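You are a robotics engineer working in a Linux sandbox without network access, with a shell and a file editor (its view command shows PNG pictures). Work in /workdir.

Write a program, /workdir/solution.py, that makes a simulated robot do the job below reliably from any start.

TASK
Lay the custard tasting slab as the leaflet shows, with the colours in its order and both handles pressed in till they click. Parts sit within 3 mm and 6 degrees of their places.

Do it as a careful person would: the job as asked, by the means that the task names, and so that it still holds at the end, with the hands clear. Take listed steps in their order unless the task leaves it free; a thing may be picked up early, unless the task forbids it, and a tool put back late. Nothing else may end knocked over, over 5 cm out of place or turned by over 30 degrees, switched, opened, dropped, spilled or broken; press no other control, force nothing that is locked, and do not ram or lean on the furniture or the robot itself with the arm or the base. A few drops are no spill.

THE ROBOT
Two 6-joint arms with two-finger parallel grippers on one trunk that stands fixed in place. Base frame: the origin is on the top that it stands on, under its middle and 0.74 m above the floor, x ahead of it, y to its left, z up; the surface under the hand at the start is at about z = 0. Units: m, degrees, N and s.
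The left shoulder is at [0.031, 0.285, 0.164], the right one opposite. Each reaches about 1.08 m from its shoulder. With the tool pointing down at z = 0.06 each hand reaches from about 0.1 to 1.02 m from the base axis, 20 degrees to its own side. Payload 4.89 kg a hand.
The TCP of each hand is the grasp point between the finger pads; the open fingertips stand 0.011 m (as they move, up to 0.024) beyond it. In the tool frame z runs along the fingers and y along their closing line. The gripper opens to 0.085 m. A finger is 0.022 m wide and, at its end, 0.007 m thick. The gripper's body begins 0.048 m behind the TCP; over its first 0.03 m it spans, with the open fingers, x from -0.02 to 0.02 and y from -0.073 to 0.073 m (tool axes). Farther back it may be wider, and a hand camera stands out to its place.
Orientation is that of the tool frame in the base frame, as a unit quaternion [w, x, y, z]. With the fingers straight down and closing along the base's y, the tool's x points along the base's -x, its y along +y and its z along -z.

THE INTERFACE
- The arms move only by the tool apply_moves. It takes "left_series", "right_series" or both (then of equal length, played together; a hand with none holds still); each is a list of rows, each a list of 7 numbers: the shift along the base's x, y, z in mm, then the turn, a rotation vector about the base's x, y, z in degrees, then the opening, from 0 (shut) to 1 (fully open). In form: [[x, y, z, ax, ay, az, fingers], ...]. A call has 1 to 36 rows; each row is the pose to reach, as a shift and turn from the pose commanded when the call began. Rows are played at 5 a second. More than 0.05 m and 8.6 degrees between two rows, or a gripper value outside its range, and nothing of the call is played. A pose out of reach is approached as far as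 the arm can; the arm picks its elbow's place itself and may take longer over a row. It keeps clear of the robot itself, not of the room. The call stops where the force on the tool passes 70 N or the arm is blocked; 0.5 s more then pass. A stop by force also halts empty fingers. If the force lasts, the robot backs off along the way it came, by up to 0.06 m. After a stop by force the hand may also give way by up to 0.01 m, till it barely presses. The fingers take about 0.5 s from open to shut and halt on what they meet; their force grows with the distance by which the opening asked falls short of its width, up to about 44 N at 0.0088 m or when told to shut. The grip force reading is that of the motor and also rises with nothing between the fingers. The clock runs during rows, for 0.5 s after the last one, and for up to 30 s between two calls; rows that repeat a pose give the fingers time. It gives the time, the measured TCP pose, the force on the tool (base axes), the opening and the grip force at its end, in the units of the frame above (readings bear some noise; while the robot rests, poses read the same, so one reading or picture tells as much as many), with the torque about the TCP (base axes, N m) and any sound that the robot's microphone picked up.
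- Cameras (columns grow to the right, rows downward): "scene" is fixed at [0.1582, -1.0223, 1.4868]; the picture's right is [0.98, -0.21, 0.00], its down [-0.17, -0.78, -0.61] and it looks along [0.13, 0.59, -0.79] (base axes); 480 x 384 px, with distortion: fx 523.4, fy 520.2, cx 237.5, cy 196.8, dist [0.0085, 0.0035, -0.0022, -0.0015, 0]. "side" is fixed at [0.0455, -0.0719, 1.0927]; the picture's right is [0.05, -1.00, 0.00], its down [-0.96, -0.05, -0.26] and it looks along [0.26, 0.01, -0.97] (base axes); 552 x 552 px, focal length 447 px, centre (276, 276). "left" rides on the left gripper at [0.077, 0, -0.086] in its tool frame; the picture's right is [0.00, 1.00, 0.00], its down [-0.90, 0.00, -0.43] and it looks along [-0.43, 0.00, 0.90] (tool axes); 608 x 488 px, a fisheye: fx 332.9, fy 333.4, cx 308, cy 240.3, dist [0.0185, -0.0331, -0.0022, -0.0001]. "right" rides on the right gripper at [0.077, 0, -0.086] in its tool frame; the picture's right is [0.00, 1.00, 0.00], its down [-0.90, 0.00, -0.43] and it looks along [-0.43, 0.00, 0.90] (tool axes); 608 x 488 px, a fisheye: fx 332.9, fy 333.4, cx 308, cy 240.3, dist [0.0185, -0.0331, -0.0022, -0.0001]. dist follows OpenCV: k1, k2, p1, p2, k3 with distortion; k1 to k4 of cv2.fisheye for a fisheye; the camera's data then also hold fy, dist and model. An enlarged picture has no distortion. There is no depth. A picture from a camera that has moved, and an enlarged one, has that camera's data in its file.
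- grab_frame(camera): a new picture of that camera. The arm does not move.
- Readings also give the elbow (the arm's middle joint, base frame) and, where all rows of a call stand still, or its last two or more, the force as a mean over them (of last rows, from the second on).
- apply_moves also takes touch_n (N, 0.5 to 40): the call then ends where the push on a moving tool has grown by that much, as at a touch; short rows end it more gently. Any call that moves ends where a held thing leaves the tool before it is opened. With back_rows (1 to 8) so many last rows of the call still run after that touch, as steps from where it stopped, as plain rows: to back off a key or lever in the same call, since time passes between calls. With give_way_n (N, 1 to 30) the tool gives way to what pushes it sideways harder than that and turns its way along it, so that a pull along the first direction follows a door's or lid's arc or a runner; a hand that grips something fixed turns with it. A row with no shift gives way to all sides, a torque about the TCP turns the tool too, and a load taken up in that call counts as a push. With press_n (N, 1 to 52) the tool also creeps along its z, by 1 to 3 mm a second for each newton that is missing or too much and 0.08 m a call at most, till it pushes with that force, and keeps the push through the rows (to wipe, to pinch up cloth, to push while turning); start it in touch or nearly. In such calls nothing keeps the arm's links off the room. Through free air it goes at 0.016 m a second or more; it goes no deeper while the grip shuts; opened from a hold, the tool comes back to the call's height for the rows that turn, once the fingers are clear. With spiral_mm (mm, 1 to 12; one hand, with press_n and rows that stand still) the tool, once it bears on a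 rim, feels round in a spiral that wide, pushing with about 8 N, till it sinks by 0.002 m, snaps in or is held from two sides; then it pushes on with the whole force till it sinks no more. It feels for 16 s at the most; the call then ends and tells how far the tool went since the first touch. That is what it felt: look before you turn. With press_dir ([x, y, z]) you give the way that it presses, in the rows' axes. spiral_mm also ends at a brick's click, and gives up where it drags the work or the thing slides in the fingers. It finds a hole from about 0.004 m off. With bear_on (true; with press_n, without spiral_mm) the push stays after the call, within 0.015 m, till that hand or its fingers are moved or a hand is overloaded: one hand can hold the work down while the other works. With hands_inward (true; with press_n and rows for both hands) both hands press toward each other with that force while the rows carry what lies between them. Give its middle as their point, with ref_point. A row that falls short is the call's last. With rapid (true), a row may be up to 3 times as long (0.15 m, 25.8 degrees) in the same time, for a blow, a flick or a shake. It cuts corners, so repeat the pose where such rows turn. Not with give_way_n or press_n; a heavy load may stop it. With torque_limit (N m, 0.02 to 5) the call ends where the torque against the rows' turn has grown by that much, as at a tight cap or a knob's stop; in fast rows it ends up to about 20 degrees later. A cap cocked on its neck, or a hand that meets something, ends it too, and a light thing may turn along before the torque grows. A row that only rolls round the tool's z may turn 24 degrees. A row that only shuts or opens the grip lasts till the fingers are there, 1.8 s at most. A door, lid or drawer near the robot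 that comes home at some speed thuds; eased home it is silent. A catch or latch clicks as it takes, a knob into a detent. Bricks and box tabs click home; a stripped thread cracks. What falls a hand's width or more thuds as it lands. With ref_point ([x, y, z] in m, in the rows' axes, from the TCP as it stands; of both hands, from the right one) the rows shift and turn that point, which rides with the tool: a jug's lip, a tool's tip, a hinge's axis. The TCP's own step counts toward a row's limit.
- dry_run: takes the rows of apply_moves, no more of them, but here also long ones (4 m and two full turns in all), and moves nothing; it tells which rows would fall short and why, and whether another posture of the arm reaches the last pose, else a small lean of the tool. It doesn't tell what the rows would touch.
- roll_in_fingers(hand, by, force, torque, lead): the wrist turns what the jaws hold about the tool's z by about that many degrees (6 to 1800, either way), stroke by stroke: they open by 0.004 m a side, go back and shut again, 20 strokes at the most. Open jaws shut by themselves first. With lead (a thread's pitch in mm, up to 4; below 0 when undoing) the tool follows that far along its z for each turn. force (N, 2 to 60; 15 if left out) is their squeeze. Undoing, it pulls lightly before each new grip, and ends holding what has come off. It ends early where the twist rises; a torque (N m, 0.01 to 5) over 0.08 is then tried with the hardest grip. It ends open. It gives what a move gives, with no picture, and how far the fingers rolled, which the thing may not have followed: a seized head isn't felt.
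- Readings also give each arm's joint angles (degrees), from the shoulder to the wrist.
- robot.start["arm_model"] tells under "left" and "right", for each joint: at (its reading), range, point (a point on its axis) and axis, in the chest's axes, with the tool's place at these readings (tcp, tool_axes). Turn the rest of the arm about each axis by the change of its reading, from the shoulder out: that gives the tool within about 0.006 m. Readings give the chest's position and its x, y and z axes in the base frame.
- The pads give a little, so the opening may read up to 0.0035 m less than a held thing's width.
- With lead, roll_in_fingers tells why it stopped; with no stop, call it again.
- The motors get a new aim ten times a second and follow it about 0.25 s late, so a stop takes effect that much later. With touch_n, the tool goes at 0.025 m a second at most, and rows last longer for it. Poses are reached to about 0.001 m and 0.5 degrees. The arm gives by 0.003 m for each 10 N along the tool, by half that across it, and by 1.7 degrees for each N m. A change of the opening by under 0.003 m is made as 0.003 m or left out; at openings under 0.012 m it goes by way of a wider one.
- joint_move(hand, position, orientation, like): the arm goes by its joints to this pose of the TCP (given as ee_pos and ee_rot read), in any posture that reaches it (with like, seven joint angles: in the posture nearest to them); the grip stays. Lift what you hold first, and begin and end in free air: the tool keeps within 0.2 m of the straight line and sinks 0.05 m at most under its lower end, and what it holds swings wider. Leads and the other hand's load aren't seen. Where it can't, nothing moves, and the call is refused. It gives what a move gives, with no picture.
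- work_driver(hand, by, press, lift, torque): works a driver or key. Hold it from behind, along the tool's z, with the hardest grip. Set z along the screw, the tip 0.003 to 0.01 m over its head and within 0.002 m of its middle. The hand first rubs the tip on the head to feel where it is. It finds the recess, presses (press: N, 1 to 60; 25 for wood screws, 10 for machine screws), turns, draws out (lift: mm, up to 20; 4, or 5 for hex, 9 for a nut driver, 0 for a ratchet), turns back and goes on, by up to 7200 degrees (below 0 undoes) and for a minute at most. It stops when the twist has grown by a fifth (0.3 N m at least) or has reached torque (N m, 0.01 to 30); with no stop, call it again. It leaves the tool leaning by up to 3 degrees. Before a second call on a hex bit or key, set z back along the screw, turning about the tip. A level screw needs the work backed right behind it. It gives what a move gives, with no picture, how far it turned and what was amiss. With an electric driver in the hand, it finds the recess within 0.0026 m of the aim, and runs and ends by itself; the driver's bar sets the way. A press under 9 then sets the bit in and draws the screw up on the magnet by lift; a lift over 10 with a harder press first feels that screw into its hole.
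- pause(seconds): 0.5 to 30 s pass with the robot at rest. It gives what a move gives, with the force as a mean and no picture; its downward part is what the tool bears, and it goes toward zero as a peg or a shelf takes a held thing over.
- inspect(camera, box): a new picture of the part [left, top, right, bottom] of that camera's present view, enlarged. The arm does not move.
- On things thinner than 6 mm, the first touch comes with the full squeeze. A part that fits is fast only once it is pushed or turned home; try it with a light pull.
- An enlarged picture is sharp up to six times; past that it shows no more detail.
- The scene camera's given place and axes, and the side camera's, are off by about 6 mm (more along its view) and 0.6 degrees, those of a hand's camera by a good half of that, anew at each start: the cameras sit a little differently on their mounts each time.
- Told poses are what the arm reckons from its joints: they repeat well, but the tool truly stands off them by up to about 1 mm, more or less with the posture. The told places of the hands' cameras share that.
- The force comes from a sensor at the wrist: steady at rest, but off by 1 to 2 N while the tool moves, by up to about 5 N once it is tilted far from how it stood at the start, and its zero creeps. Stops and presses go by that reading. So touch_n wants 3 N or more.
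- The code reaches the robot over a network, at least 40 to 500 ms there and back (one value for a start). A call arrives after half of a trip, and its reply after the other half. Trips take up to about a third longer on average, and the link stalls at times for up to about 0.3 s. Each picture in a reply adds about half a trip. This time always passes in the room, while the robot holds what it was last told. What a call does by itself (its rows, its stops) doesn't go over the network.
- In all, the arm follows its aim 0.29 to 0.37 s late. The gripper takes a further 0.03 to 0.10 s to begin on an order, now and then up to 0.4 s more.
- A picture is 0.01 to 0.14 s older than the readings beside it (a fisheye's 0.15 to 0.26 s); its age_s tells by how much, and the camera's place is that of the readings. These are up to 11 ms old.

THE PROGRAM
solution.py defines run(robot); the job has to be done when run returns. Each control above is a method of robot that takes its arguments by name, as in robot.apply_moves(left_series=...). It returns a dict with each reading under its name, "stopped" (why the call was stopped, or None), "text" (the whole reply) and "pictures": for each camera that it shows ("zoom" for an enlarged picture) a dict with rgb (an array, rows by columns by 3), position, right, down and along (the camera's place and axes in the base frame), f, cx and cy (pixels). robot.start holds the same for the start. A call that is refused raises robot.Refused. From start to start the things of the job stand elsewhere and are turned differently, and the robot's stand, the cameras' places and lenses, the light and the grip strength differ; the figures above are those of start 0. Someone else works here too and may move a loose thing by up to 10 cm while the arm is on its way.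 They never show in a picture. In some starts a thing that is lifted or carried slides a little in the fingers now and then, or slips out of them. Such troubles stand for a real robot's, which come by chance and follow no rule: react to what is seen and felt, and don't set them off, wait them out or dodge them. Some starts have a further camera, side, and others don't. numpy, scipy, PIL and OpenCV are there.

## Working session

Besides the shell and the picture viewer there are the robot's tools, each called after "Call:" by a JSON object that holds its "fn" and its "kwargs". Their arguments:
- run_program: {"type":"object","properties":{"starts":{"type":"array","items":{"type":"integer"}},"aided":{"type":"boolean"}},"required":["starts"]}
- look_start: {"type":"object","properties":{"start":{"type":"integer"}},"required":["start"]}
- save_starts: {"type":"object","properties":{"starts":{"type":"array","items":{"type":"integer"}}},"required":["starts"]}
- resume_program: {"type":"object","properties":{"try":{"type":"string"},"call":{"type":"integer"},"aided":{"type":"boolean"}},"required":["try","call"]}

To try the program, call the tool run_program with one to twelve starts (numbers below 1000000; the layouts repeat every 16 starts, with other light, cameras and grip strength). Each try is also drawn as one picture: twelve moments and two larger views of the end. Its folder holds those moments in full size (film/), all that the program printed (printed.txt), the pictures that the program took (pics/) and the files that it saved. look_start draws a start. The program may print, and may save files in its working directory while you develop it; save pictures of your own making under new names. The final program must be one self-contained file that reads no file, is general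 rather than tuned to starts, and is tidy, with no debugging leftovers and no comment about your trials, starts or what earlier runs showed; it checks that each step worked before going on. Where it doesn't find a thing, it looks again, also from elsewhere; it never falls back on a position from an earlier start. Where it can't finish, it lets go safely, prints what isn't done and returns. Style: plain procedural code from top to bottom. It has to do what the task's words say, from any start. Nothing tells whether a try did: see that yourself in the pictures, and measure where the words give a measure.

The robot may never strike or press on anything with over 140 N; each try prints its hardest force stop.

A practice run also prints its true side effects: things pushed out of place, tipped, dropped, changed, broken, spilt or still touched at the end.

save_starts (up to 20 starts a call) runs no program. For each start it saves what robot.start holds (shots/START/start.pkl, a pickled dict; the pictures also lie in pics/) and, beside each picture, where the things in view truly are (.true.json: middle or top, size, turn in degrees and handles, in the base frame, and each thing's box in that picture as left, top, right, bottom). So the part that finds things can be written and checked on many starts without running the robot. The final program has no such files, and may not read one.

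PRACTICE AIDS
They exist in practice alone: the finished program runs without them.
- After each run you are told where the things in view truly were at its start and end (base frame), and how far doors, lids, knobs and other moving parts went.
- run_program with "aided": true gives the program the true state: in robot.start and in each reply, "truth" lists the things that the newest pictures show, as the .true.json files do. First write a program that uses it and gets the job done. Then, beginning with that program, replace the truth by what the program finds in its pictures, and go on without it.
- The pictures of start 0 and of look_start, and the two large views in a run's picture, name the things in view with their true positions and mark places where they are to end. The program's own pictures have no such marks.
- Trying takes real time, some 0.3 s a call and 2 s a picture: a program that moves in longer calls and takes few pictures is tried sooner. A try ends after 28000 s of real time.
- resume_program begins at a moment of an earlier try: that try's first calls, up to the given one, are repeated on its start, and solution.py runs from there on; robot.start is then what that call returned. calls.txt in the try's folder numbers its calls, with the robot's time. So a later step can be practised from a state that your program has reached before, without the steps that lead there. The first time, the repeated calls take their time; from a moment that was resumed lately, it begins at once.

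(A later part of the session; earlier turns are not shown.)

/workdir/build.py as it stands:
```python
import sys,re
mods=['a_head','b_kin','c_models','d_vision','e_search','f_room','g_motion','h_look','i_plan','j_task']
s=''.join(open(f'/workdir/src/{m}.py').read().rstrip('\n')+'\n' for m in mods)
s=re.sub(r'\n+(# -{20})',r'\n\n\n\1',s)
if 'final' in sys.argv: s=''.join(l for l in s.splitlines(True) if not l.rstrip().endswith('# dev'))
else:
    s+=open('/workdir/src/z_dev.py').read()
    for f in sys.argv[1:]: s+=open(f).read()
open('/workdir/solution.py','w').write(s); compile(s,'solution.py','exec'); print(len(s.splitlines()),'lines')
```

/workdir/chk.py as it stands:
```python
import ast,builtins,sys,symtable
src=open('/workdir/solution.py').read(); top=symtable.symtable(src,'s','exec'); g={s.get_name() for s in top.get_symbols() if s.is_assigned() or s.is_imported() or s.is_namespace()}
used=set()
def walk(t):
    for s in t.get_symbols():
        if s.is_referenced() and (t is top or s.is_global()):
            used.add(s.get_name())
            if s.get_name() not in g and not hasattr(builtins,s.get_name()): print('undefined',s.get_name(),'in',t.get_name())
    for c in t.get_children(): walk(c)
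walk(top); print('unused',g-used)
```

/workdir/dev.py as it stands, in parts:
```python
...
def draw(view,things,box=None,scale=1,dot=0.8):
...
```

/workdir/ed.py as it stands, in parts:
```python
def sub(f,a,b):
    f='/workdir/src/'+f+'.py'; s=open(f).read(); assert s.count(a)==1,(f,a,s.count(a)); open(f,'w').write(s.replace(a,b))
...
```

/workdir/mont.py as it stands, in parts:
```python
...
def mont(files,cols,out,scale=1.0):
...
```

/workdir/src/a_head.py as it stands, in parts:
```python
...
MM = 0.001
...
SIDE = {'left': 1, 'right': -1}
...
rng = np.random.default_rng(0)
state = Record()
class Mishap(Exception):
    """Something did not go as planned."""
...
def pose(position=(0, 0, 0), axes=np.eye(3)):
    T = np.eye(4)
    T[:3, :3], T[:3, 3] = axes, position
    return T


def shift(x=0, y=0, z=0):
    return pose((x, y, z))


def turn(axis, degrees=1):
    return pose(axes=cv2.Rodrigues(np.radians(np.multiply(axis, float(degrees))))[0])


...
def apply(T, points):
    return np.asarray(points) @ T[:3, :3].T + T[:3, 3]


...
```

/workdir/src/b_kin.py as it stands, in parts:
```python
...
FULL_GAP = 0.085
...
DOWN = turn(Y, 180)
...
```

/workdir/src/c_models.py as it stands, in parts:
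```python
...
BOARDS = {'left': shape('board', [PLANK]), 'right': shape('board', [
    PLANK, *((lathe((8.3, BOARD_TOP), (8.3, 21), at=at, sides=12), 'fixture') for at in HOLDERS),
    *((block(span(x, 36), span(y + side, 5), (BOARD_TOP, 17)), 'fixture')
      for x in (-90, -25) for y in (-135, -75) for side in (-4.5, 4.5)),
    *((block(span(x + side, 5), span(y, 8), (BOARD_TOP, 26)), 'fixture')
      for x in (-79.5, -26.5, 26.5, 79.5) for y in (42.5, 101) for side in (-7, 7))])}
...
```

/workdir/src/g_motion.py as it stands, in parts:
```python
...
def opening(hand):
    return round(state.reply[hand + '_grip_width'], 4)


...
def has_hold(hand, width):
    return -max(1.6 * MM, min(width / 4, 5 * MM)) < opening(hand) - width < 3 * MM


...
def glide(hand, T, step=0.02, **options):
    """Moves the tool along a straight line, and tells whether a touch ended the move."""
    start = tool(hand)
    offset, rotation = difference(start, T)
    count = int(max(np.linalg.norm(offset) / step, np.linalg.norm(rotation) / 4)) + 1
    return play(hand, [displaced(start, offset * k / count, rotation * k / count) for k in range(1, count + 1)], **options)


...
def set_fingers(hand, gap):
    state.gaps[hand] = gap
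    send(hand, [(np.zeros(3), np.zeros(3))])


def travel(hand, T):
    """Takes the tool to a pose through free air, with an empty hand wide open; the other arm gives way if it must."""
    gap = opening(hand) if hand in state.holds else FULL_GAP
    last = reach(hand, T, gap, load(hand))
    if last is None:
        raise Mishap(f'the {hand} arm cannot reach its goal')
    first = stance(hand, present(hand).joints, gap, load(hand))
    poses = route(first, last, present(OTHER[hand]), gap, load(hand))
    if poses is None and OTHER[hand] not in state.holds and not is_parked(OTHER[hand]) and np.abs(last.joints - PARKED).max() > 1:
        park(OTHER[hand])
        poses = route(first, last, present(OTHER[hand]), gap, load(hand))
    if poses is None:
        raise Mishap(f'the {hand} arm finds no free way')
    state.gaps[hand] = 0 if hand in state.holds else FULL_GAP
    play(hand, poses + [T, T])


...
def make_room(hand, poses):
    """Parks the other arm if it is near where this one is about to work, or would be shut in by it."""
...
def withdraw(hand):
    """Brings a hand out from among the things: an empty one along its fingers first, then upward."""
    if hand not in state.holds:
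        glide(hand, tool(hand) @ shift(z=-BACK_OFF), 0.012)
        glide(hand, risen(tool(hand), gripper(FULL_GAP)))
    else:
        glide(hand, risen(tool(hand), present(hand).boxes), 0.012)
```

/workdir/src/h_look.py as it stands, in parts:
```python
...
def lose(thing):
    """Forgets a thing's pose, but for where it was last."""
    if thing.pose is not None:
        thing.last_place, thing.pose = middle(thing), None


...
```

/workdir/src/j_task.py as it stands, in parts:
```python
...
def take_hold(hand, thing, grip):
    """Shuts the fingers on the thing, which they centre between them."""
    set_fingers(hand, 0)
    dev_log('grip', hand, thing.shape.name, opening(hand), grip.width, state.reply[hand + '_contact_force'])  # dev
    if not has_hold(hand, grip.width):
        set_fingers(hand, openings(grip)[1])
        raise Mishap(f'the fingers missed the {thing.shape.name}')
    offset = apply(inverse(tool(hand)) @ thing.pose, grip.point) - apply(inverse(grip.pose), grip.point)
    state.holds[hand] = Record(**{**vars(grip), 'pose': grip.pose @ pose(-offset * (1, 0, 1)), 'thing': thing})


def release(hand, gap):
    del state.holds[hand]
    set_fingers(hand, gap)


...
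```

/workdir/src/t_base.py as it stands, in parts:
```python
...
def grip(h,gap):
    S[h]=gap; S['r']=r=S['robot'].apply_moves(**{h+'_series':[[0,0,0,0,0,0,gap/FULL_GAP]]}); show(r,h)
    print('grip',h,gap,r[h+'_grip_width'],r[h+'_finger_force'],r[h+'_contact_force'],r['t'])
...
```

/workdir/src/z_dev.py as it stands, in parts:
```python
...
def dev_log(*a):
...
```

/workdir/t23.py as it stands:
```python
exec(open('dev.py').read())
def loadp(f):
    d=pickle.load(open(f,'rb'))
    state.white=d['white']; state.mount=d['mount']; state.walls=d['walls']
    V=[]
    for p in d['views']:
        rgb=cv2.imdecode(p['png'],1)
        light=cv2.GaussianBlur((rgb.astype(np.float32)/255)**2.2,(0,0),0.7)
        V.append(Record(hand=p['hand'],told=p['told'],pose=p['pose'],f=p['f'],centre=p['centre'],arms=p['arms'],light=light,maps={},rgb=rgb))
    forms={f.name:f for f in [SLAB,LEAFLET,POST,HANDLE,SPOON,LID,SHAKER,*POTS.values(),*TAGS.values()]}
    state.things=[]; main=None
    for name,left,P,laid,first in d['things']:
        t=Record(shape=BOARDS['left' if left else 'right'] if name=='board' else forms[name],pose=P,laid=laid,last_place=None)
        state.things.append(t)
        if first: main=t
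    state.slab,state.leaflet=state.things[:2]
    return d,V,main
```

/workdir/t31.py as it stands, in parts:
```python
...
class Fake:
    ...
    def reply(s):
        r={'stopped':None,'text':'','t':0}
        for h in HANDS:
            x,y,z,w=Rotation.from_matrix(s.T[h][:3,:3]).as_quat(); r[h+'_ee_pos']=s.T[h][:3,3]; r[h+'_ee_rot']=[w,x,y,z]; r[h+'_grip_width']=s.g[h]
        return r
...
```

```bash
cd /workdir && sed -n '/234  279/,/518  611/p' runs/017_start9/log.txt | grep -v -e register -e recheck | cut -c1-220; cat t30.py
```

```text
 234  279 print 0.0221
 234  279    pic 008_survey_slab
 234  280 plan yellow tag [0.388 -0.0652 0.0247] (right 5.8 [0.0000 0.0000 0.0180] 0.0596 1.0)
 249  292 pregrasp yellow tag 0.924 mm[-0.4 -0.1 -0.2] deg[-0.2 0.1 0.2]
 249  292    pic 009_pre_yellow_tag
 255  298 at mm[0.1 -0.3 -2.1] deg[-0.2 0.1 0.2] (0.100 0.100 1.0) True
 256  300 grip right yellow tag 0.0440 0.0436 (-0.500 -0.400 3.3)
 258  303 carry right None 2.9
 260  305    | right 22 stopped in row 5 (right hand): the held thing left the tool; the commanded pose is now the measured one
 260  305 MISHAP yellow tag at -105 mm the yellow tag slipped out
 276  327 print 47.3
 276  327    pic 010_survey_slab
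 276  328 plan yellow tag [0.365 -0.0454 0.0217] (right 6.8 [0.0000 0.0000 0.0036] 0.0596 16.4)
 290  339 pregrasp yellow tag 0.973 mm[0.0 0.0 0.1] deg[0.0 0.0 0.0]
 290  339    pic 011_pre_yellow_tag
 296  344 at mm[-0.6 0.2 -0.6] deg[-0.2 0.0 -0.1] (0.300 -0.200 1.3) True
 298  346    | right 1 stopped in row 1 (right hand): the held thing left the tool; the commanded pose is now the measured one
 298  346 grip right yellow tag 0.0000 0.0436 (0.800 -0.500 1.1)
 299  347 MISHAP yellow tag at -105 mm the fingers missed the yellow tag
 317  370 print 0.0259
 317  370    pic 012_survey_slab
 317  371 plan yellow tag [0.350 -0.0457 0.0245] (right 5.8 [0.0000 0.0000 0.0180] 0.0596 2.2)
 330  382 pregrasp yellow tag 0.974 mm[-0.6 0.2 -0.0] deg[0.7 -2.3 -0.0]
 330  382    pic 013_pre_yellow_tag
 336  388 at mm[-0.3 -0.1 -2.0] deg[0.1 0.1 -0.4] (0.600 -0.600 0.800) True
 338  391 grip right yellow tag 0.0440 0.0436 (-0.600 -0.800 3.5)
 340  394 carry right None 2.9
 341  396    | right 17 stopped in row 4 (right hand): the held thing left the tool; the commanded pose is now the measured one
 341  396 MISHAP yellow tag at -105 mm the yellow tag slipped out
 359  422 print 44.4
 359  422    pic 014_survey_slab
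 359  423 plan yellow tag [0.385 -0.0567 0.0241] (right 6.1 [0.0000 0.0000 0.0132] 0.0596 2.3)
 377  437 pregrasp yellow tag 1.0 mm[0.6 0.2 0.1] deg[1.7 1.6 -0.3]
 377  437    pic 015_pre_yellow_tag
 383  442 at mm[-0.6 0.4 -1.5] deg[0.1 -0.3 -0.4] (-0.100 -0.200 0.700) True
 385  445 grip right yellow tag 0.0440 0.0436 (-0.700 -0.200 3.3)
 387  447 carry right None 2.9
 388  450    | right 10 stopped in row 6 (right hand): the held thing left the tool; the commanded pose is now the measured one
 388  450 MISHAP yellow tag at -105 mm the yellow tag slipped out
 407  473 print 52.4
 407  473    pic 016_survey_slab
 407  474 plan yellow tag [0.254 0.0042 0.0022] (right 6.4 [0.0000 0.0000 0.0100] 0.0516 1.9)
 423  488 pregrasp yellow tag 0.990 mm[0.5 -0.1 0.2] deg[-0.7 1.1 -0.2]
 423  488    pic 017_pre_yellow_tag
 429  493 at mm[-0.9 0.2 -1.5] deg[-0.4 -0.3 0.2] (0.200 0.100 1.2) True
 431  495 grip right yellow tag 0.0440 0.0436 (-0.900 -0.100 3.5)
 433  498 carry right None 2.9
 434  500    | right 13 stopped in row 4 (right hand): the held thing left the tool; the commanded pose is now the measured one
 434  500 MISHAP yellow tag at -105 mm the yellow tag slipped out
 451  523 print 32.6
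 451  524    pic 018_survey_slab
 451  525 plan yellow tag [0.270 0.0311 0.0026] (right 7.3 [0.0200 0.0000 0.0180] 0.0512 2.2)
 467  539 pregrasp yellow tag 0.959 mm[-0.8 -0.8 0.2] deg[0.8 -0.9 0.4]
 467  539    pic 019_pre_yellow_tag
 473  544 at mm[-0.4 0.3 -3.0] deg[-0.0 -0.1 0.0] (0.100 -0.200 0.800) True
 474  545 grip right yellow tag 0.0360 0.0352 (-0.400 -0.600 2.4)
 477  549 carry right None 3.7
 483  560 hold yellow tag 0.978 mm[-0.6 -0.0 1.1] deg[0.1 -0.7 0.1]
 483  560    pic 020_hold_yellow_tag
 489  567 grip left yellow tag 0.0028 0.0030 (-3.2 5.2 0.100)
 493  573 carry left 0.438 None
 507  596 hold yellow tag 0.969 mm[-0.9 -0.1 -0.9] deg[0.1 0.2 0.0]
 507  596    pic 021_hold_yellow_tag
 513  604 lower 4 mm[-0.2 0.1 -0.2] deg[0.1 -0.3 0.2] (0.600 -1.3 1.3) True 0
exec(open('t23.py').read())
# usage: run:num[:kind[:radius]] ...  crops round the main thing (or nearest of a kind to xyz)
ims=[]; N=int(sys.argv[1]); cols=int(sys.argv[2])
for a in sys.argv[3:]:
    run,num,*rest=a.split(':'); f=glob.glob(f'runs/{run}/{int(num):03d}_*.pkl')[0]
    d,V,t=loadp(f)
    if d['T'] is not None: t.pose=d['T']
    r=float(rest[0]) if rest else .07
    c=np.array([float(x) for x in rest[1].split(',')]) if len(rest)>1 and rest[1] else middle(t)
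    for k,v in enumerate(V):
        if len(rest)>2 and str(k) not in rest[2]: continue
        im=draw(v,[x for x in state.things if x.pose is not None and (x is t or np.linalg.norm(middle(x)-c)<r+x.shape.radius)],(c,r,N),dot=.6)
        cv2.putText(im,f'{run[-2:]}:{num}',(2,12),0,0.45,(0,0,255),1); ims.append(im)
mont(ims,cols,'v/m.png')
```

```bash
cd /workdir && cat src/c_models.py
```

```text
# ---------------------------------------------------------------- the shapes of the things, drawn in millimetres
# A part's frame has the axes that the slab has once the part is in place: x to the right, y to the back, z up.

UPRIGHT = np.eye(4)


def lathe(*profile, at=(0, 0), sides=32):
    a = np.arange(sides) * 2 * np.pi / sides
    return np.vstack([np.c_[at[0] + r * np.cos(a), at[1] + r * np.sin(a), np.full(sides, z)] for r, z in profile])


def span(middle, size):
    return middle - size / 2, middle + size / 2


def surface(vertices):
    """Points all over a convex solid, and the normals there."""
    hull = ConvexHull(vertices)
    faces = vertices[hull.simplices]
    areas = np.linalg.norm(np.cross(faces[:, 1] - faces[:, 0], faces[:, 2] - faces[:, 0]), axis=1)
    chosen = rng.choice(len(faces), int(hull.area / MM ** 2), p=areas / areas.sum())
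    return np.einsum('nk,nkd->nd', rng.dirichlet([1, 1, 1], len(chosen)), faces[chosen]), hull.equations[chosen, :3]


def thinned(points, spacing):
    return points[np.unique(np.round(points / spacing), axis=0, return_index=True)[1]]


def shape(name, solids, marks=(), rests=(UPRIGHT,)):
    """A union of convex solids, each with its colour; marks are level patches on them, rests the ways it can lie."""
    pieces = [(vertices * MM, colour) for vertices, colour in [*solids, *marks]]
    planes = [np.unique(ConvexHull(vertices).equations.round(7), axis=0) for vertices, _ in pieces[:len(solids)]]
    points, normals = zip(*(surface(vertices) for vertices, _ in pieces[:len(solids)]))
    skin = thinned(np.vstack([vertices for vertices, _ in pieces] + list(points)), (12 if name in ('leaflet', 'post') else 3) * MM)
    colours = np.repeat([colour for _, colour in solids], [len(some) for some in points]).astype(object)
    points, normals = np.vstack(points), np.vstack(normals)
    for sides in planes:
        colours[((points + normals * MM / 2) @ sides[:, :3].T + sides[:, 3] < 0).all(1)] = None
    for vertices, colour in pieces[len(solids):]:
        sides = ConvexHull(vertices[:, :2]).equations
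        colours[(np.abs(points[:, 2] - vertices[0, 2]) < MM / 2) & (points[:, :2] @ sides[:, :2].T + sides[:, 2] < 0).all(1)] = colour
    chosen = {colour: rng.choice(np.flatnonzero(colours == colour), 60 + int(np.sum(colours == colour) / 500))
              for colour in dict.fromkeys(c for _, c in pieces if c != 'fixture')}
    corners = np.vstack([vertices for vertices, _ in pieces])
    middle = (corners.min(0) + corners.max(0)) / 2
    return Record(name=name, kind=name.split()[-1], pieces=pieces, planes=np.vstack(planes), firsts=np.cumsum([0] + [len(p) for p in planes[:-1]]),
                  skin=skin, corners=thinned(corners[ConvexHull(corners).vertices], 3 * MM),
                  middle=middle, radius=np.linalg.norm(corners - middle, axis=1).max(), rests=rests,
                  loose=name not in ('slab', 'board', 'leaflet', 'post'),
                  probes={colour: (points[some], normals[some]) for colour, some in chosen.items()})


def handle_shape():
    circle = lathe((4.5, 0), sides=12)
    rings = [np.c_[circle[:, 0], 28 + (12 + circle[:, 1]) * np.sin(a), -12 + (12 + circle[:, 1]) * np.cos(a)]
             for a in np.linspace(0, np.pi / 2, 5)]
    half = [np.vstack(pair) for pair in zip(rings, rings[1:])]
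    half += [lathe(*profile, at=(0, 40), sides=12) for profile in
             (((4.5, -12), (4.5, -32)), ((6.6, -32), (6.6, -36)), ((3, -36), (3, -44.5), (1.5, -47.5)))]
    flip = np.array([1, -1, 1])
    solids = [np.vstack([rings[0], rings[0] * flip]), *half, *(v * flip for v in half)]
    return shape('handle', [(v, 'gold') for v in solids], rests=(turn(Y, 90), UPRIGHT))


def spoon_shape():
    bowl = lathe((1, -1.2), (1, -0.6), (0.8, 0.7), (0.5, 2), (0.15, 2.7), sides=24)[:, [0, 2, 1]] * (10.5, 1, 15.1) + (0, 0, 40.9)
    return shape('spoon', [(lathe((3.4, -54.5), (4.4, -53.5), (4.4, 4.9), (3, 7.3), sides=16), 'brown'),
                           (lathe((1.6, 7.3), (1.6, 27.5), sides=8), 'steel'), (bowl, 'steel')], rests=(turn(X, -90), UPRIGHT))


SLAB_TOP, BOARD_TOP = 22, 9
POT_XS, POT_Y, SLOT_Y, BACK_Y = (-105, -35, 35, 105), -4, -64, 58
SPOON_XS, HANDLE_XS = (-115, -58, 58, 115), (-162, 162)
FLAVOURS = ('yellow', 'brown', 'pink', 'green')

SLAB = shape('slab', [(block(span(0, 356), span(0, 170), (-SLAB_TOP, 0)), 'marble')], [
    *((lathe((28, 0), at=(x, POT_Y)), 'dark') for x in POT_XS),
    *((block(span(x, 48.5), span(SLOT_Y, 7), [0]), 'dark') for x in POT_XS),
    *((lathe((6.5, 0), at=(x, BACK_Y)), 'dark') for x in SPOON_XS), (lathe((18.25, 0), at=(0, BACK_Y)), 'dark'),
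    *((lathe((5, 0), at=(x, y)), 'dark') for x in HANDLE_XS for y in (-40, 40))])
HANDLE, SPOON = handle_shape(), spoon_shape()
POTS = {c: shape(c + ' pot', [(lathe((23.1, 0), (25.5, 1.9), (27, 35)), c), (lathe((27.3, 33.5), (28.05, 35), (28.05, 36)), c)],
                 [(lathe((24.5, 36)), 'custard')], (UPRIGHT, turn(X, 86), turn(X, 180))) for c in FLAVOURS}
TAGS = {c: shape(c + ' tag', [(block(span(0, 43.6), span(0, 3), (0.4, 35.6)), c)], rests=(UPRIGHT, turn(X, 90))) for c in FLAVOURS}
LID = shape('lid', [(lathe((8, 20), (8, 28.3), (6.2, 30)), 'gold'), (lathe((4.6, 13), (4.6, 20), sides=16), 'gold'),
                    (lathe((23.5, 0), (28, 7), (28, 8.4), (15, 13)), 'glass')], rests=(UPRIGHT, turn(X, 135)))
SHAKER = shape('shaker', [(lathe((15.7, 0), (15.7, 48)), 'blue'), (lathe((16.3, 48), (16.3, 55.6), (12.5, 61.2)), 'steel')],
               rests=(UPRIGHT, turn(X, 90)))

PLANK = (block(span(0, 235), span(0, 320), (0, BOARD_TOP)), 'wood')
HOLDERS = list(itertools.product((40, 90), (-140, -60)))
BOARDS = {'left': shape('board', [PLANK]), 'right': shape('board', [
    PLANK, *((lathe((8.3, BOARD_TOP), (8.3, 21), at=at, sides=12), 'fixture') for at in HOLDERS),
    *((block(span(x, 36), span(y + side, 5), (BOARD_TOP, 17)), 'fixture')
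      for x in (-90, -25) for y in (-135, -75) for side in (-4.5, 4.5)),
    *((block(span(x + side, 5), span(y, 8), (BOARD_TOP, 26)), 'fixture')
      for x in (-79.5, -26.5, 26.5, 79.5) for y in (42.5, 101) for side in (-7, 7))])}
SHEET = shift(z=5.5) @ turn(X, 60)
LEAFLET = shape('leaflet', [(apply(SHEET, block(span(0, 422), (0, 301), (-2, 0))), 'paper')])

POST = shape('post', [(lathe((76, 0), (76, 60), (62, 100), (62, 225), sides=20), 'dark')])
```

```bash
cd /workdir && sed -n '/518  611 JOB/,/819  939/p' runs/017_start9/log.txt | grep -v -e register -e recheck | cut -c1-220; grep -n "" runs/017_start9/calls.txt | sed -n '1,3p'; ls runs/017_start9 | head -80 | tr '\n' ' '
```

```text
 518  611 JOB brown tag at -35 mm
 518  611 plan brown tag [0.218 -0.227 0.0263] (left 1.1 [0.0000 0.0000 0.0280] 0.0190 1.0)
 532  624 pregrasp brown tag 0.828 mm[1.7 -0.7 0.1] deg[-0.0 0.1 -0.2]
 532  624    pic 023_pre_brown_tag
 536  628 at mm[-0.2 -0.3 0.1] deg[0.5 -0.0 0.2] (-0.400 0.100 0.100) False
 537  629 grip left brown tag 0.0028 0.0030 (-0.500 0.200 -0.100)
 538  631    | left 7 stopped in row 5 (left hand): the held thing left the tool; the commanded pose is now the measured one
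 538  631 MISHAP brown tag at -35 mm the brown tag slipped out
 560  657 print 14.8
 560  657    pic 024_survey_slab
 560  657 plan brown tag [0.219 -0.226 0.0232] None
 596  698 push down mm[0.4 0.5 -0.1] deg[0.3 0.1 -0.0] (-0.300 -0.300 -0.400) False
 599  704 push end mm[-54.6 -7.0 0.1] deg[0.0 -0.2 0.1] (2.3 -0.300 0.400) [-0.0546 -0.0065 0.0000]
 601  707 MISHAP brown tag at -35 mm no grip on the brown tag is free
 629  740 print 10.0
 629  742 print 4.2
 629  744 print 3.4
 629  744    pic 025_survey_slab
 629  744 plan brown tag [0.167 -0.236 0.0271] (right 1.7 [0.0000 0.0000 0.0280] 0.0190 16.4)
 649  761 pregrasp brown tag 0.825 mm[0.1 0.1 -0.0] deg[-0.3 -0.2 0.4]
 649  761    pic 026_pre_brown_tag
 653  764 at mm[-0.1 0.4 0.4] deg[0.4 -0.0 -0.1] (-0.400 0.700 0.500) False
 654  766 grip right brown tag 0.0028 0.0030 (-0.100 0.300 0.300)
 656  768    | right 8 stopped in row 5 (right hand): the held thing left the tool; the commanded pose is now the measured one
 656  768 MISHAP brown tag at -35 mm the brown tag slipped out
 672  790 print 10.1
 672  790    pic 027_survey_slab
 672  790 plan brown tag [0.167 -0.235 0.0270] (right 1.6 [0.0000 0.0000 0.0280] 0.0190 16.3)
 687  804 pregrasp brown tag 0.807 mm[1.0 -0.5 0.0] deg[-0.3 0.6 0.8]
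 687  804    pic 028_pre_brown_tag
 692  808 at mm[-0.5 0.4 0.3] deg[0.2 0.5 0.2] (-0.400 0.600 0.500) False
 693  809 grip right brown tag 0.0028 0.0030 (0.600 1.1 0.600)
 695  814 DROP brown tag [0.167 -0.236 0.119]
 696  816    | right 1 heard: thud
 698  817 MISHAP brown tag at -35 mm the brown tag slipped out
 716  843    pic 029_survey_slab
 741  881 print 0.138
 741  881    pic 030_survey_slab
 772  902 print 0.0977
 772  902    pic 031_survey_slab
 772  902 plan brown tag [0.169 -0.229 0.0266] (right 1.1 [0.0000 0.0000 0.0280] 0.0190 16.5)
 788  910 pregrasp brown tag 0.939 mm[0.1 0.6 0.0] deg[-0.1 -0.3 -0.3]
 788  910    pic 032_pre_brown_tag
 792  913 at mm[0.6 0.1 0.2] deg[0.2 -0.0 -0.3] (0.600 0.500 0.500) False
 793  914 grip right brown tag 0.0028 0.0030 (-0.400 0.400 1.0)
 796  916 carry right 0.654 None
 806  928 hold brown tag 0.957 mm[0.8 -0.2 -1.2] deg[0.3 -2.1 -0.8]
 806  928    pic 033_hold_brown_tag
 811  932 lower 4 mm[0.2 0.1 8.6] deg[-0.0 -0.0 -0.1] (-0.500 1.2 0.900) True 0
 812  933 lower 7 mm[-0.2 0.4 7.8] deg[-0.0 -0.0 -0.1] (-0.100 0.700 -0.200) True 0
 814  935 lower 10 mm[-0.4 0.1 0.5] deg[-0.0 0.1 0.0] (-0.900 0.900 1.2) True 0
1:1 3.9 s apply_moves
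2:2 8.2 s apply_moves
3:3 11.9 s apply_moves
001_leaflet_leaflet.jpg 001_leaflet_leaflet.pkl 002_slab_slab.jpg 002_slab_slab.pkl 003_survey_slab.jpg 003_survey_slab.pkl 004_slab_slab.jpg 004_slab_slab.pkl 005_survey_slab.jpg 005_survey_slab.pkl 006_pre_yellow_tag.jpg 006_pre_yellow_tag.pkl 007_survey_slab.jpg 007_survey_slab.pkl 008_survey_slab.jpg 008_survey_slab.pkl 009_pre_yellow_tag.jpg 009_pre_yellow_tag.pkl 010_survey_slab.jpg 010_survey_slab.pkl 011_pre_yellow_tag.jpg 011_pre_yellow_tag.pkl 012_survey_slab.jpg 012_survey_slab.pkl 013_pre_yellow_tag.jpg 013_pre_yellow_tag.pkl 014_survey_slab.jpg 014_survey_slab.pkl 015_pre_yellow_tag.jpg 015_pre_yellow_tag.pkl 016_survey_slab.jpg 016_survey_slab.pkl 017_pre_yellow_tag.jpg 017_pre_yellow_tag.pkl 018_survey_slab.jpg 018_survey_slab.pkl 019_pre_yellow_tag.jpg 019_pre_yellow_tag.pkl 020_hold_yellow_tag.jpg 020_hold_yellow_tag.pkl 021_hold_yellow_tag.jpg 021_hold_yellow_tag.pkl 022_done_yellow_tag.jpg 022_done_yellow_tag.pkl 023_pre_brown_tag.jpg 023_pre_brown_tag.pkl 024_survey_slab.jpg 024_survey_slab.pkl 025_survey_slab.jpg 025_survey_slab.pkl 026_pre_brown_tag.jpg 026_pre_brown_tag.pkl 027_survey_slab.jpg 027_survey_slab.pkl 028_pre_brown_tag.jpg 028_pre_brown_tag.pkl 029_survey_slab.jpg 029_survey_slab.pkl 030_survey_slab.jpg 030_survey_slab.pkl 031_survey_slab.jpg 031_survey_slab.pkl 032_pre_brown_tag.jpg 032_pre_brown_tag.pkl 033_hold_brown_tag.jpg 033_hold_brown_tag.pkl 034_done_brown_tag.jpg 034_done_brown_tag.pkl 035_survey_slab.jpg 035_survey_slab.pkl 036_pre_pink_tag.jpg 036_pre_pink_tag.pkl 037_survey_slab.jpg 037_survey_slab.pkl 038_pre_pink_tag.jpg 038_pre_pink_tag.pkl 039_survey_slab.jpg 039_survey_slab.pkl 040_survey_slab.jpg 040_survey_slab.pkl 
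```

```bash
cd /workdir && export OMP_NUM_THREADS=1 OPENBLAS_NUM_THREADS=1 && python t30.py 300 5 017_start9:8:0.07::01 017_start9:9:0.06 017_start9:11:0.06 017_start9:13:0.06 017_start9:15:0.06 017_start9:17:0.06 017_start9:19:0.06 017_start9:23:0.06 017_start9:26:0.06 2>&1 | tail -3
```

```text
(no output)
```

View /workdir/v/m.png

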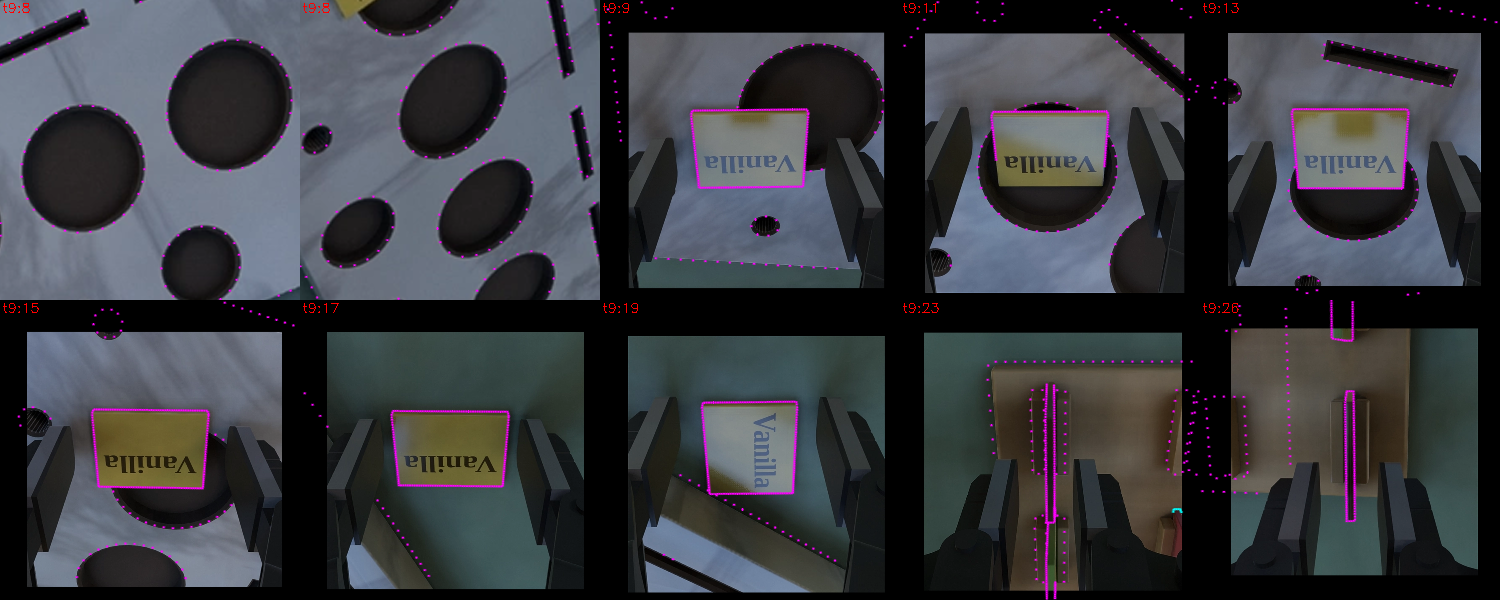

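```bash
cd /workdir && cat > t50.py <<'E'
import glob,re,collections
S=collections.defaultdict(lambda:[0,0]); R=collections.defaultdict(list)
for f in sorted(glob.glob('runs/01[3-9]_*/log.txt')+glob.glob('runs/02*/log.txt')):
    cur=None; shallow=False; prev=''
    for l in open(f):
        w=l.split()
        if len(w)<3: continue
        if w[2]=='at': shallow=w[-1]=='True'
        if w[2]=='grip':
            m=re.match(r'.*grip (\w+) (.*) (\d\.\d+) (\d\.\d+) \(',l); kind=m.group(2).split()[-1]
            cur=(kind,m.group(4),'shallow' if shallow else '');
            if float(m.group(3))<1e-3: cur=None; continue
            S[cur][0]+=1; t0=float(w[0]); shallow=False
        if w[2]=='DROP' and cur: S[cur][0]-=.5; cur=None
        if w[2]=='MISHAP' and 'slipped' in l and cur:
            S[cur][1]+=1; R[f.split('/')[1]].append((*cur,float(w[0])-t0,re.sub(r'.*\| ','',prev)[:30] if '|' in prev else '')); cur=None
        prev=l
for k in sorted(S): print(k,S[k])
for k,v in R.items():
    print(k)
    for x in v: print('    ',x)
E
python t50.py
```

```text
('handle', '0.0090', '') [135.0, 0]
('lid', '0.0160', '') [145.5, 2]
('lid', '0.0560', '') [1, 0]
('pot', '0.0525', '') [1, 0]
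('pot', '0.0562', '') [98.0, 1]
('pot', '0.0564', '') [52, 3]
('shaker', '0.0326', '') [44.0, 1]
('spoon', '0.0088', '') [365.0, 0]
('spoon', '0.0088', 'shallow') [1, 0]
('tag', '0.0030', '') [190.0, 6]
('tag', '0.0352', 'shallow') [3, 0]
('tag', '0.0436', '') [5, 0]
('tag', '0.0436', 'shallow') [16, 8]
013_start52
     ('tag', '0.0030', '', 1.0, 'right 8 head pan, tilt: [13.0,')
013_start53
     ('pot', '0.0564', '', 8.0, 'left 19 stopped in row 6 (left')
     ('tag', '0.0030', '', 2.0, 'right 7 stopped in row 7 (righ')
013_start56
     ('lid', '0.0160', '', 9.0, 'left 11 stopped in row 5 (left')
013_start57
     ('pot', '0.0564', '', 1.0, 'left 7 stopped in row 5 (left ')
013_start58
     ('pot', '0.0564', '', 2.0, 'right 8 stopped in row 8 (righ')
013_start62
     ('tag', '0.0030', '', 1.0, 'right 7 stopped in row 6 (righ')
014_start67
     ('tag', '0.0030', '', 302.0, '')
014_start70
     ('tag', '0.0436', 'shallow', 3.0, 'right 25 stops so far: 1, the ')
015_start80
     ('tag', '0.0436', 'shallow', 17.0, 'left 2 heard: thud / stopped i')
     ('tag', '0.0436', 'shallow', 21.0, '')
016_start100
     ('lid', '0.0160', '', 2.0, 'left 7 stopped in row 7 (left ')
016_start101
     ('pot', '0.0562', '', 2.0, 'left 7 stopped in row 7 (left ')
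016_start107
     ('shaker', '0.0326', '', 2.0, 'left 8 stopped in row 8 (left ')
017_start9
     ('tag', '0.0436', 'shallow', 4.0, 'right 22 stopped in row 5 (rig')
     ('tag', '0.0436', 'shallow', 3.0, 'right 17 stopped in row 4 (rig')
     ('tag', '0.0436', 'shallow', 3.0, 'right 10 stopped in row 6 (rig')
     ('tag', '0.0436', 'shallow', 3.0, 'right 13 stopped in row 4 (rig')
     ('tag', '0.0030', '', 1.0, 'left 7 stopped in row 5 (left ')
     ('tag', '0.0030', '', 2.0, 'right 8 stopped in row 5 (righ')
     ('tag', '0.0436', 'shallow', 2.0, 'right 7 stopped in row 7 (righ')
```

```bash
cd /workdir && export OMP_NUM_THREADS=1 OPENBLAS_NUM_THREADS=1 && python t30.py 300 5 017_start9:37:0.08:0.25,-0.24,0.01:0 017_start9:39:0.08:0.27,-0.24,0.01:0  017_start9:40:0.08:0.27,-0.24,0.01:0 017_start9:41:0.08:0.27,-0.24,0.01:0 017_start9:42:0.08:0.27,-0.24,0.01:0 017_start9:43:0.08:0.27,-0.24,0.01:0 017_start9:44:0.08:0.27,-0.24,0.01:0 017_start9:45:0.06 017_start9:47:0.06 017_start9:49:0.06 017_start9:50:0.08:0.27,-0.24,0.01:01234 2>&1 | tail -3; sed -n '/1173 1226/,/1304 1330/p' runs/017_start9/log.txt | grep -v -e register -e recheck | cut -c1-220
```

```text
1173 1226 print 18.3
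1173 1226    pic 044_survey_slab
1173 1227 plan pink tag [0.283 -0.243 0.0112] (right 8.5 [-0.0160 0.0000 0.0180] 0.0432 0.783)
1188 1234 pregrasp pink tag 1.0 mm[-0.2 0.4 0.6] deg[1.0 0.2 -0.2]
1188 1234    pic 045_pre_pink_tag
1193 1237 at mm[0.3 0.4 -0.1] deg[-0.1 0.0 -0.2] (0.100 0.100 0.900) True
1194 1239 grip right pink tag 0.0000 0.0352 (-0.700 0.300 3.5)
1196 1240 MISHAP pink tag at 35 mm the fingers missed the pink tag
1216 1259 print 0.0570
1216 1259    pic 046_survey_slab
1216 1260 plan pink tag [0.285 -0.242 0.0112] (right 9.0 [-0.0160 0.0000 0.0180] 0.0402 0.467)
1227 1269 pregrasp pink tag 1.0 mm[-0.4 0.8 0.4] deg[0.6 -0.0 0.2]
1227 1269    pic 047_pre_pink_tag
1232 1273 at mm[-0.2 -1.0 0.2] deg[0.4 0.2 0.4] (-0.400 0.700 0.500) True
1234 1274 grip right pink tag 0.0000 0.0352 (0.200 0.400 2.8)
1235 1275 MISHAP pink tag at 35 mm the fingers missed the pink tag
1259 1295 print 0.0649
1259 1296    pic 048_survey_slab
1259 1297 plan pink tag [0.278 -0.241 0.0112] (right 8.1 [-0.0160 0.0000 0.0180] 0.0432 0.602)
1275 1305 pregrasp pink tag 1.0 mm[0.2 -1.0 -0.9] deg[-2.2 -0.6 -0.4]
1275 1305    pic 049_pre_pink_tag
1281 1309 at mm[0.1 0.4 -2.0] deg[-0.1 0.1 -0.1] (-0.100 0.700 0.600) True
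1282 1310 grip right pink tag 0.0000 0.0352 (-2.1 0.0000 11.8)
1284 1312 MISHAP pink tag at 35 mm the fingers missed the pink tag
1304 1329 print 0.0528
1304 1329    pic 050_survey_slab
1304 1330 plan pink tag [0.297 -0.241 0.0111] None
```

View /workdir/v/m.png

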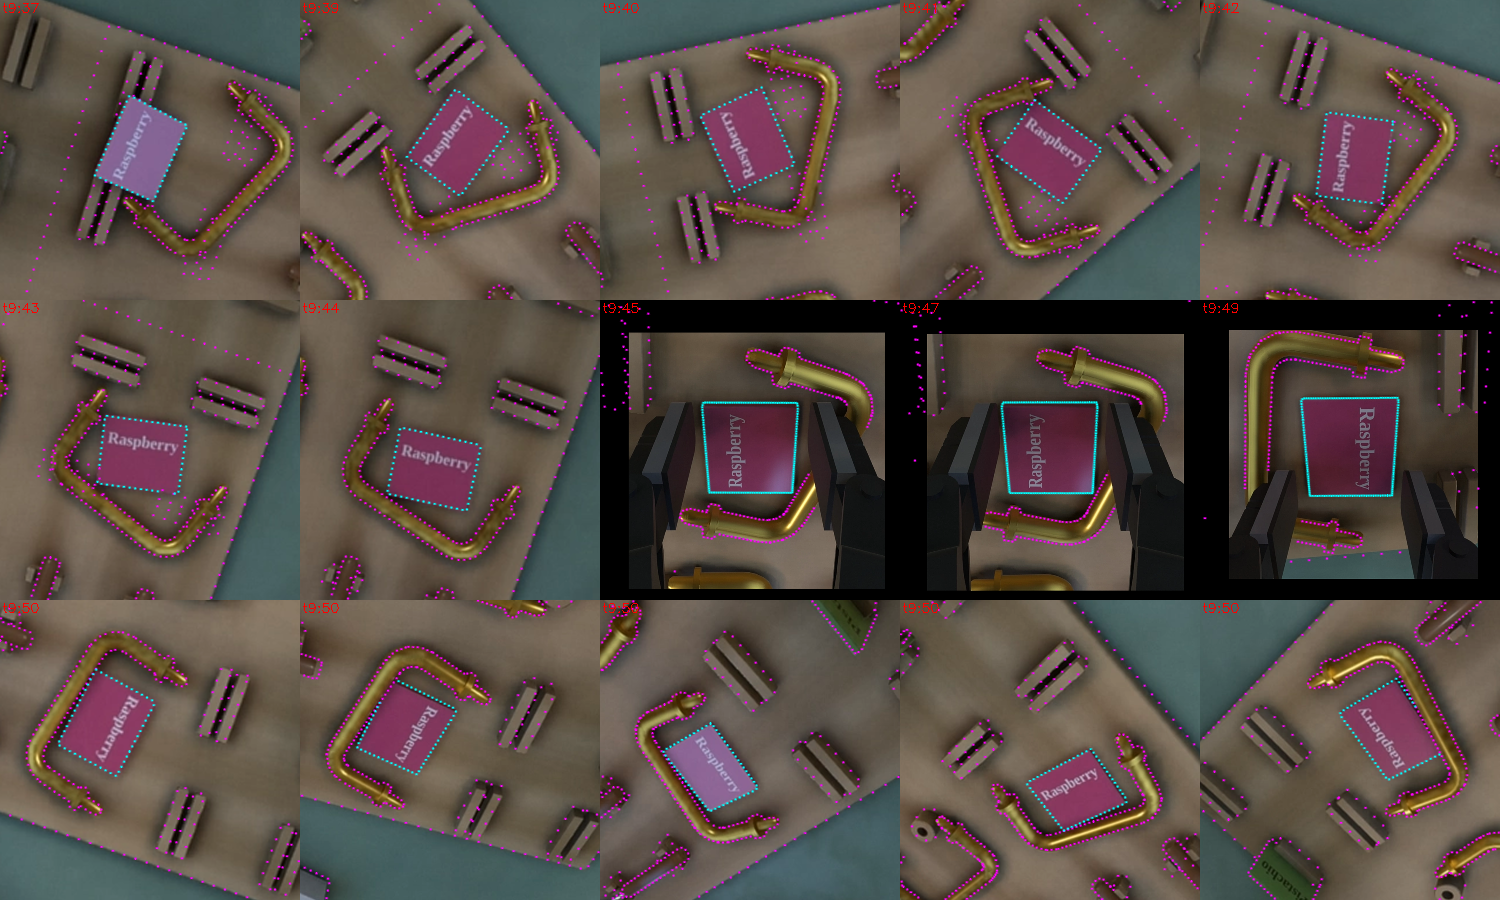

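```bash
cd /workdir && export OMP_NUM_THREADS=1 OPENBLAS_NUM_THREADS=1 && cat > t51.py <<'E'
exec(open('t23.py').read())
ims=[]; seen=set()
for r in sorted(glob.glob('runs/01[3-7]_start*'),reverse=True):
    k=int(r.split('start')[1])%16
    if k in seen: continue
    fs=sorted(glob.glob(r+'/00*_survey*.pkl'))
    if not fs: continue
    seen.add(k)
    d,V,t=loadp(fs[0])
    b=[x for x in state.things if x.shape is BOARDS['right']][0]
    c=apply(b.pose,(0.065,-0.1,0.01))
    im=draw(V[0],[b],(c,0.1,300),dot=.6); cv2.putText(im,f'L{k}',(2,14),0,0.55,(0,0,255),2); ims.append((k,im))
mont([im for k,im in sorted(ims,key=lambda a:a[0])],4,'v/m.png')
E
python t51.py 2>&1 | tail -3
```

```text
(no output)
```

View /workdir/v/m.png

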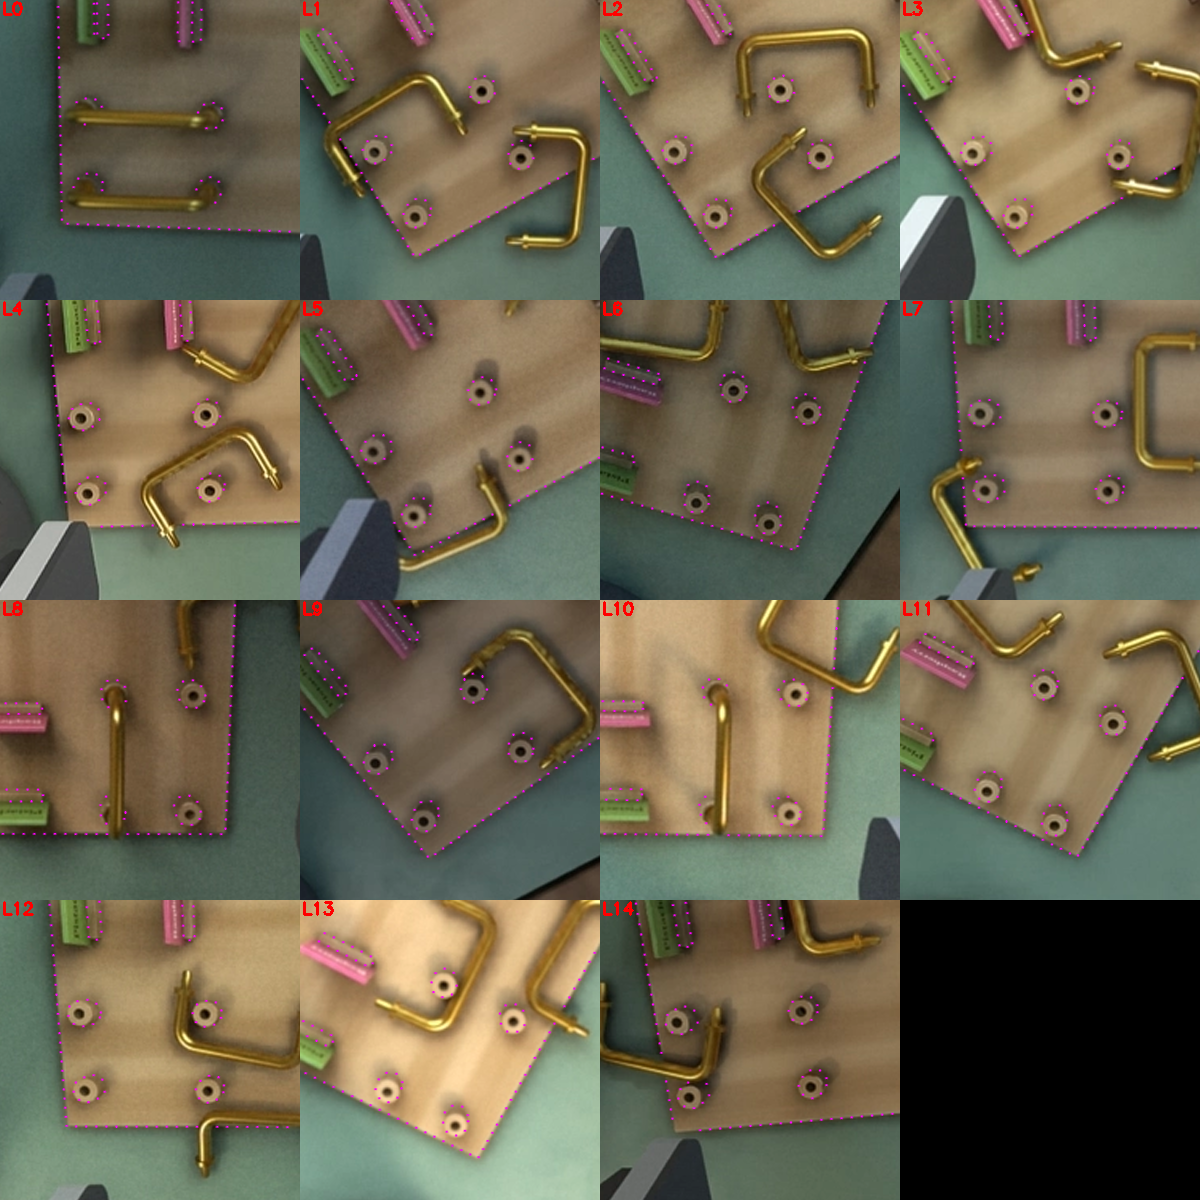

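```bash
cd /workdir && cat ed.py && cp -r src src_bak6 && cat > p16.py <<'E'
from ed import *
sub('j_task','''    """Shuts the fingers on the thing, which they centre between them."""
    set_fingers(hand, 0)
''','''    """Shuts the fingers on the thing, which they centre between them; lightly if only their very tips reach it."""
    set_fingers(hand, grip.width - 2.5 * MM if grip.shallow else 0)
''')
sub('g_motion','''    return -max(1.6 * MM, min(width / 4, 5 * MM)) < opening(hand) - width < 3 * MM
''','''    return max(state.gaps[hand] + 1.3 * MM, width - min(width / 4 + MM, 5 * MM)) < opening(hand) < width + 3 * MM
''')
sub('g_motion','''    state.gaps[hand] = 0 if hand in state.holds else FULL_GAP
''','''    if hand not in state.holds:
        state.gaps[hand] = FULL_GAP
''')
E
python p16.py && python chk.py && cat > src/x_flat.py <<'E'


# practice only: tags alone, each let fall flat on the table once
_list_jobs, _carry, _take_hold = list_jobs, carry, take_hold


def list_jobs(order):
    return _list_jobs(order)[10:14]


def take_hold(hand, thing, grip):
    dev_log('before', opening(hand), state.gaps[hand], grip.shallow)
    _take_hold(hand, thing, grip)
    dev_log('force', state.reply[hand + '_finger_force'])


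def carry(hand, job):
    if not getattr(job, 'dropped', False):
        job.dropped = True
        at = state.slab.pose[:3, 3] * (1, 1, 0) + (-0.165, rng.uniform(-0.04, 0.04), 0.135)
        T = pose(at) @ turn(Z, rng.uniform(-30, 30)) @ turn(X, 30 * SIDE[hand]) @ DOWN
        make_room(hand, [T])
        travel(hand, T)
        glide(hand, shift(z=-0.06) @ T)
        thing = state.holds[hand].thing
        release(hand, 0.03)
        lose(thing)
        glide(hand, T)
        dev_log('DROP')
        raise Mishap('let fall')
    _carry(hand, job)


def inspect_slab(jobs):
    pass
E
python build.py src/x_flat.py
```

```text
def sub(f,a,b):
    f='/workdir/src/'+f+'.py'; s=open(f).read(); assert s.count(a)==1,(f,a,s.count(a)); open(f,'w').write(s.replace(a,b))
def redef(f,name,new):
    import re
    f='/workdir/src/'+f+'.py'; s=open(f).read()
    m=re.search(r'^def '+name+r'\(.*?(?=^\S|\Z)',s,re.S|re.M); 
    i=m.start(); j=re.search(r'\n(?=[^\s#]|# -----)|\Z',s[i:]).start()+i
    open(f,'w').write(s[:i]+(new.strip('\n')+'\n\n\n' if new else '')+s[j:].lstrip('\n'))
unused {'run'}
1939 lines
```

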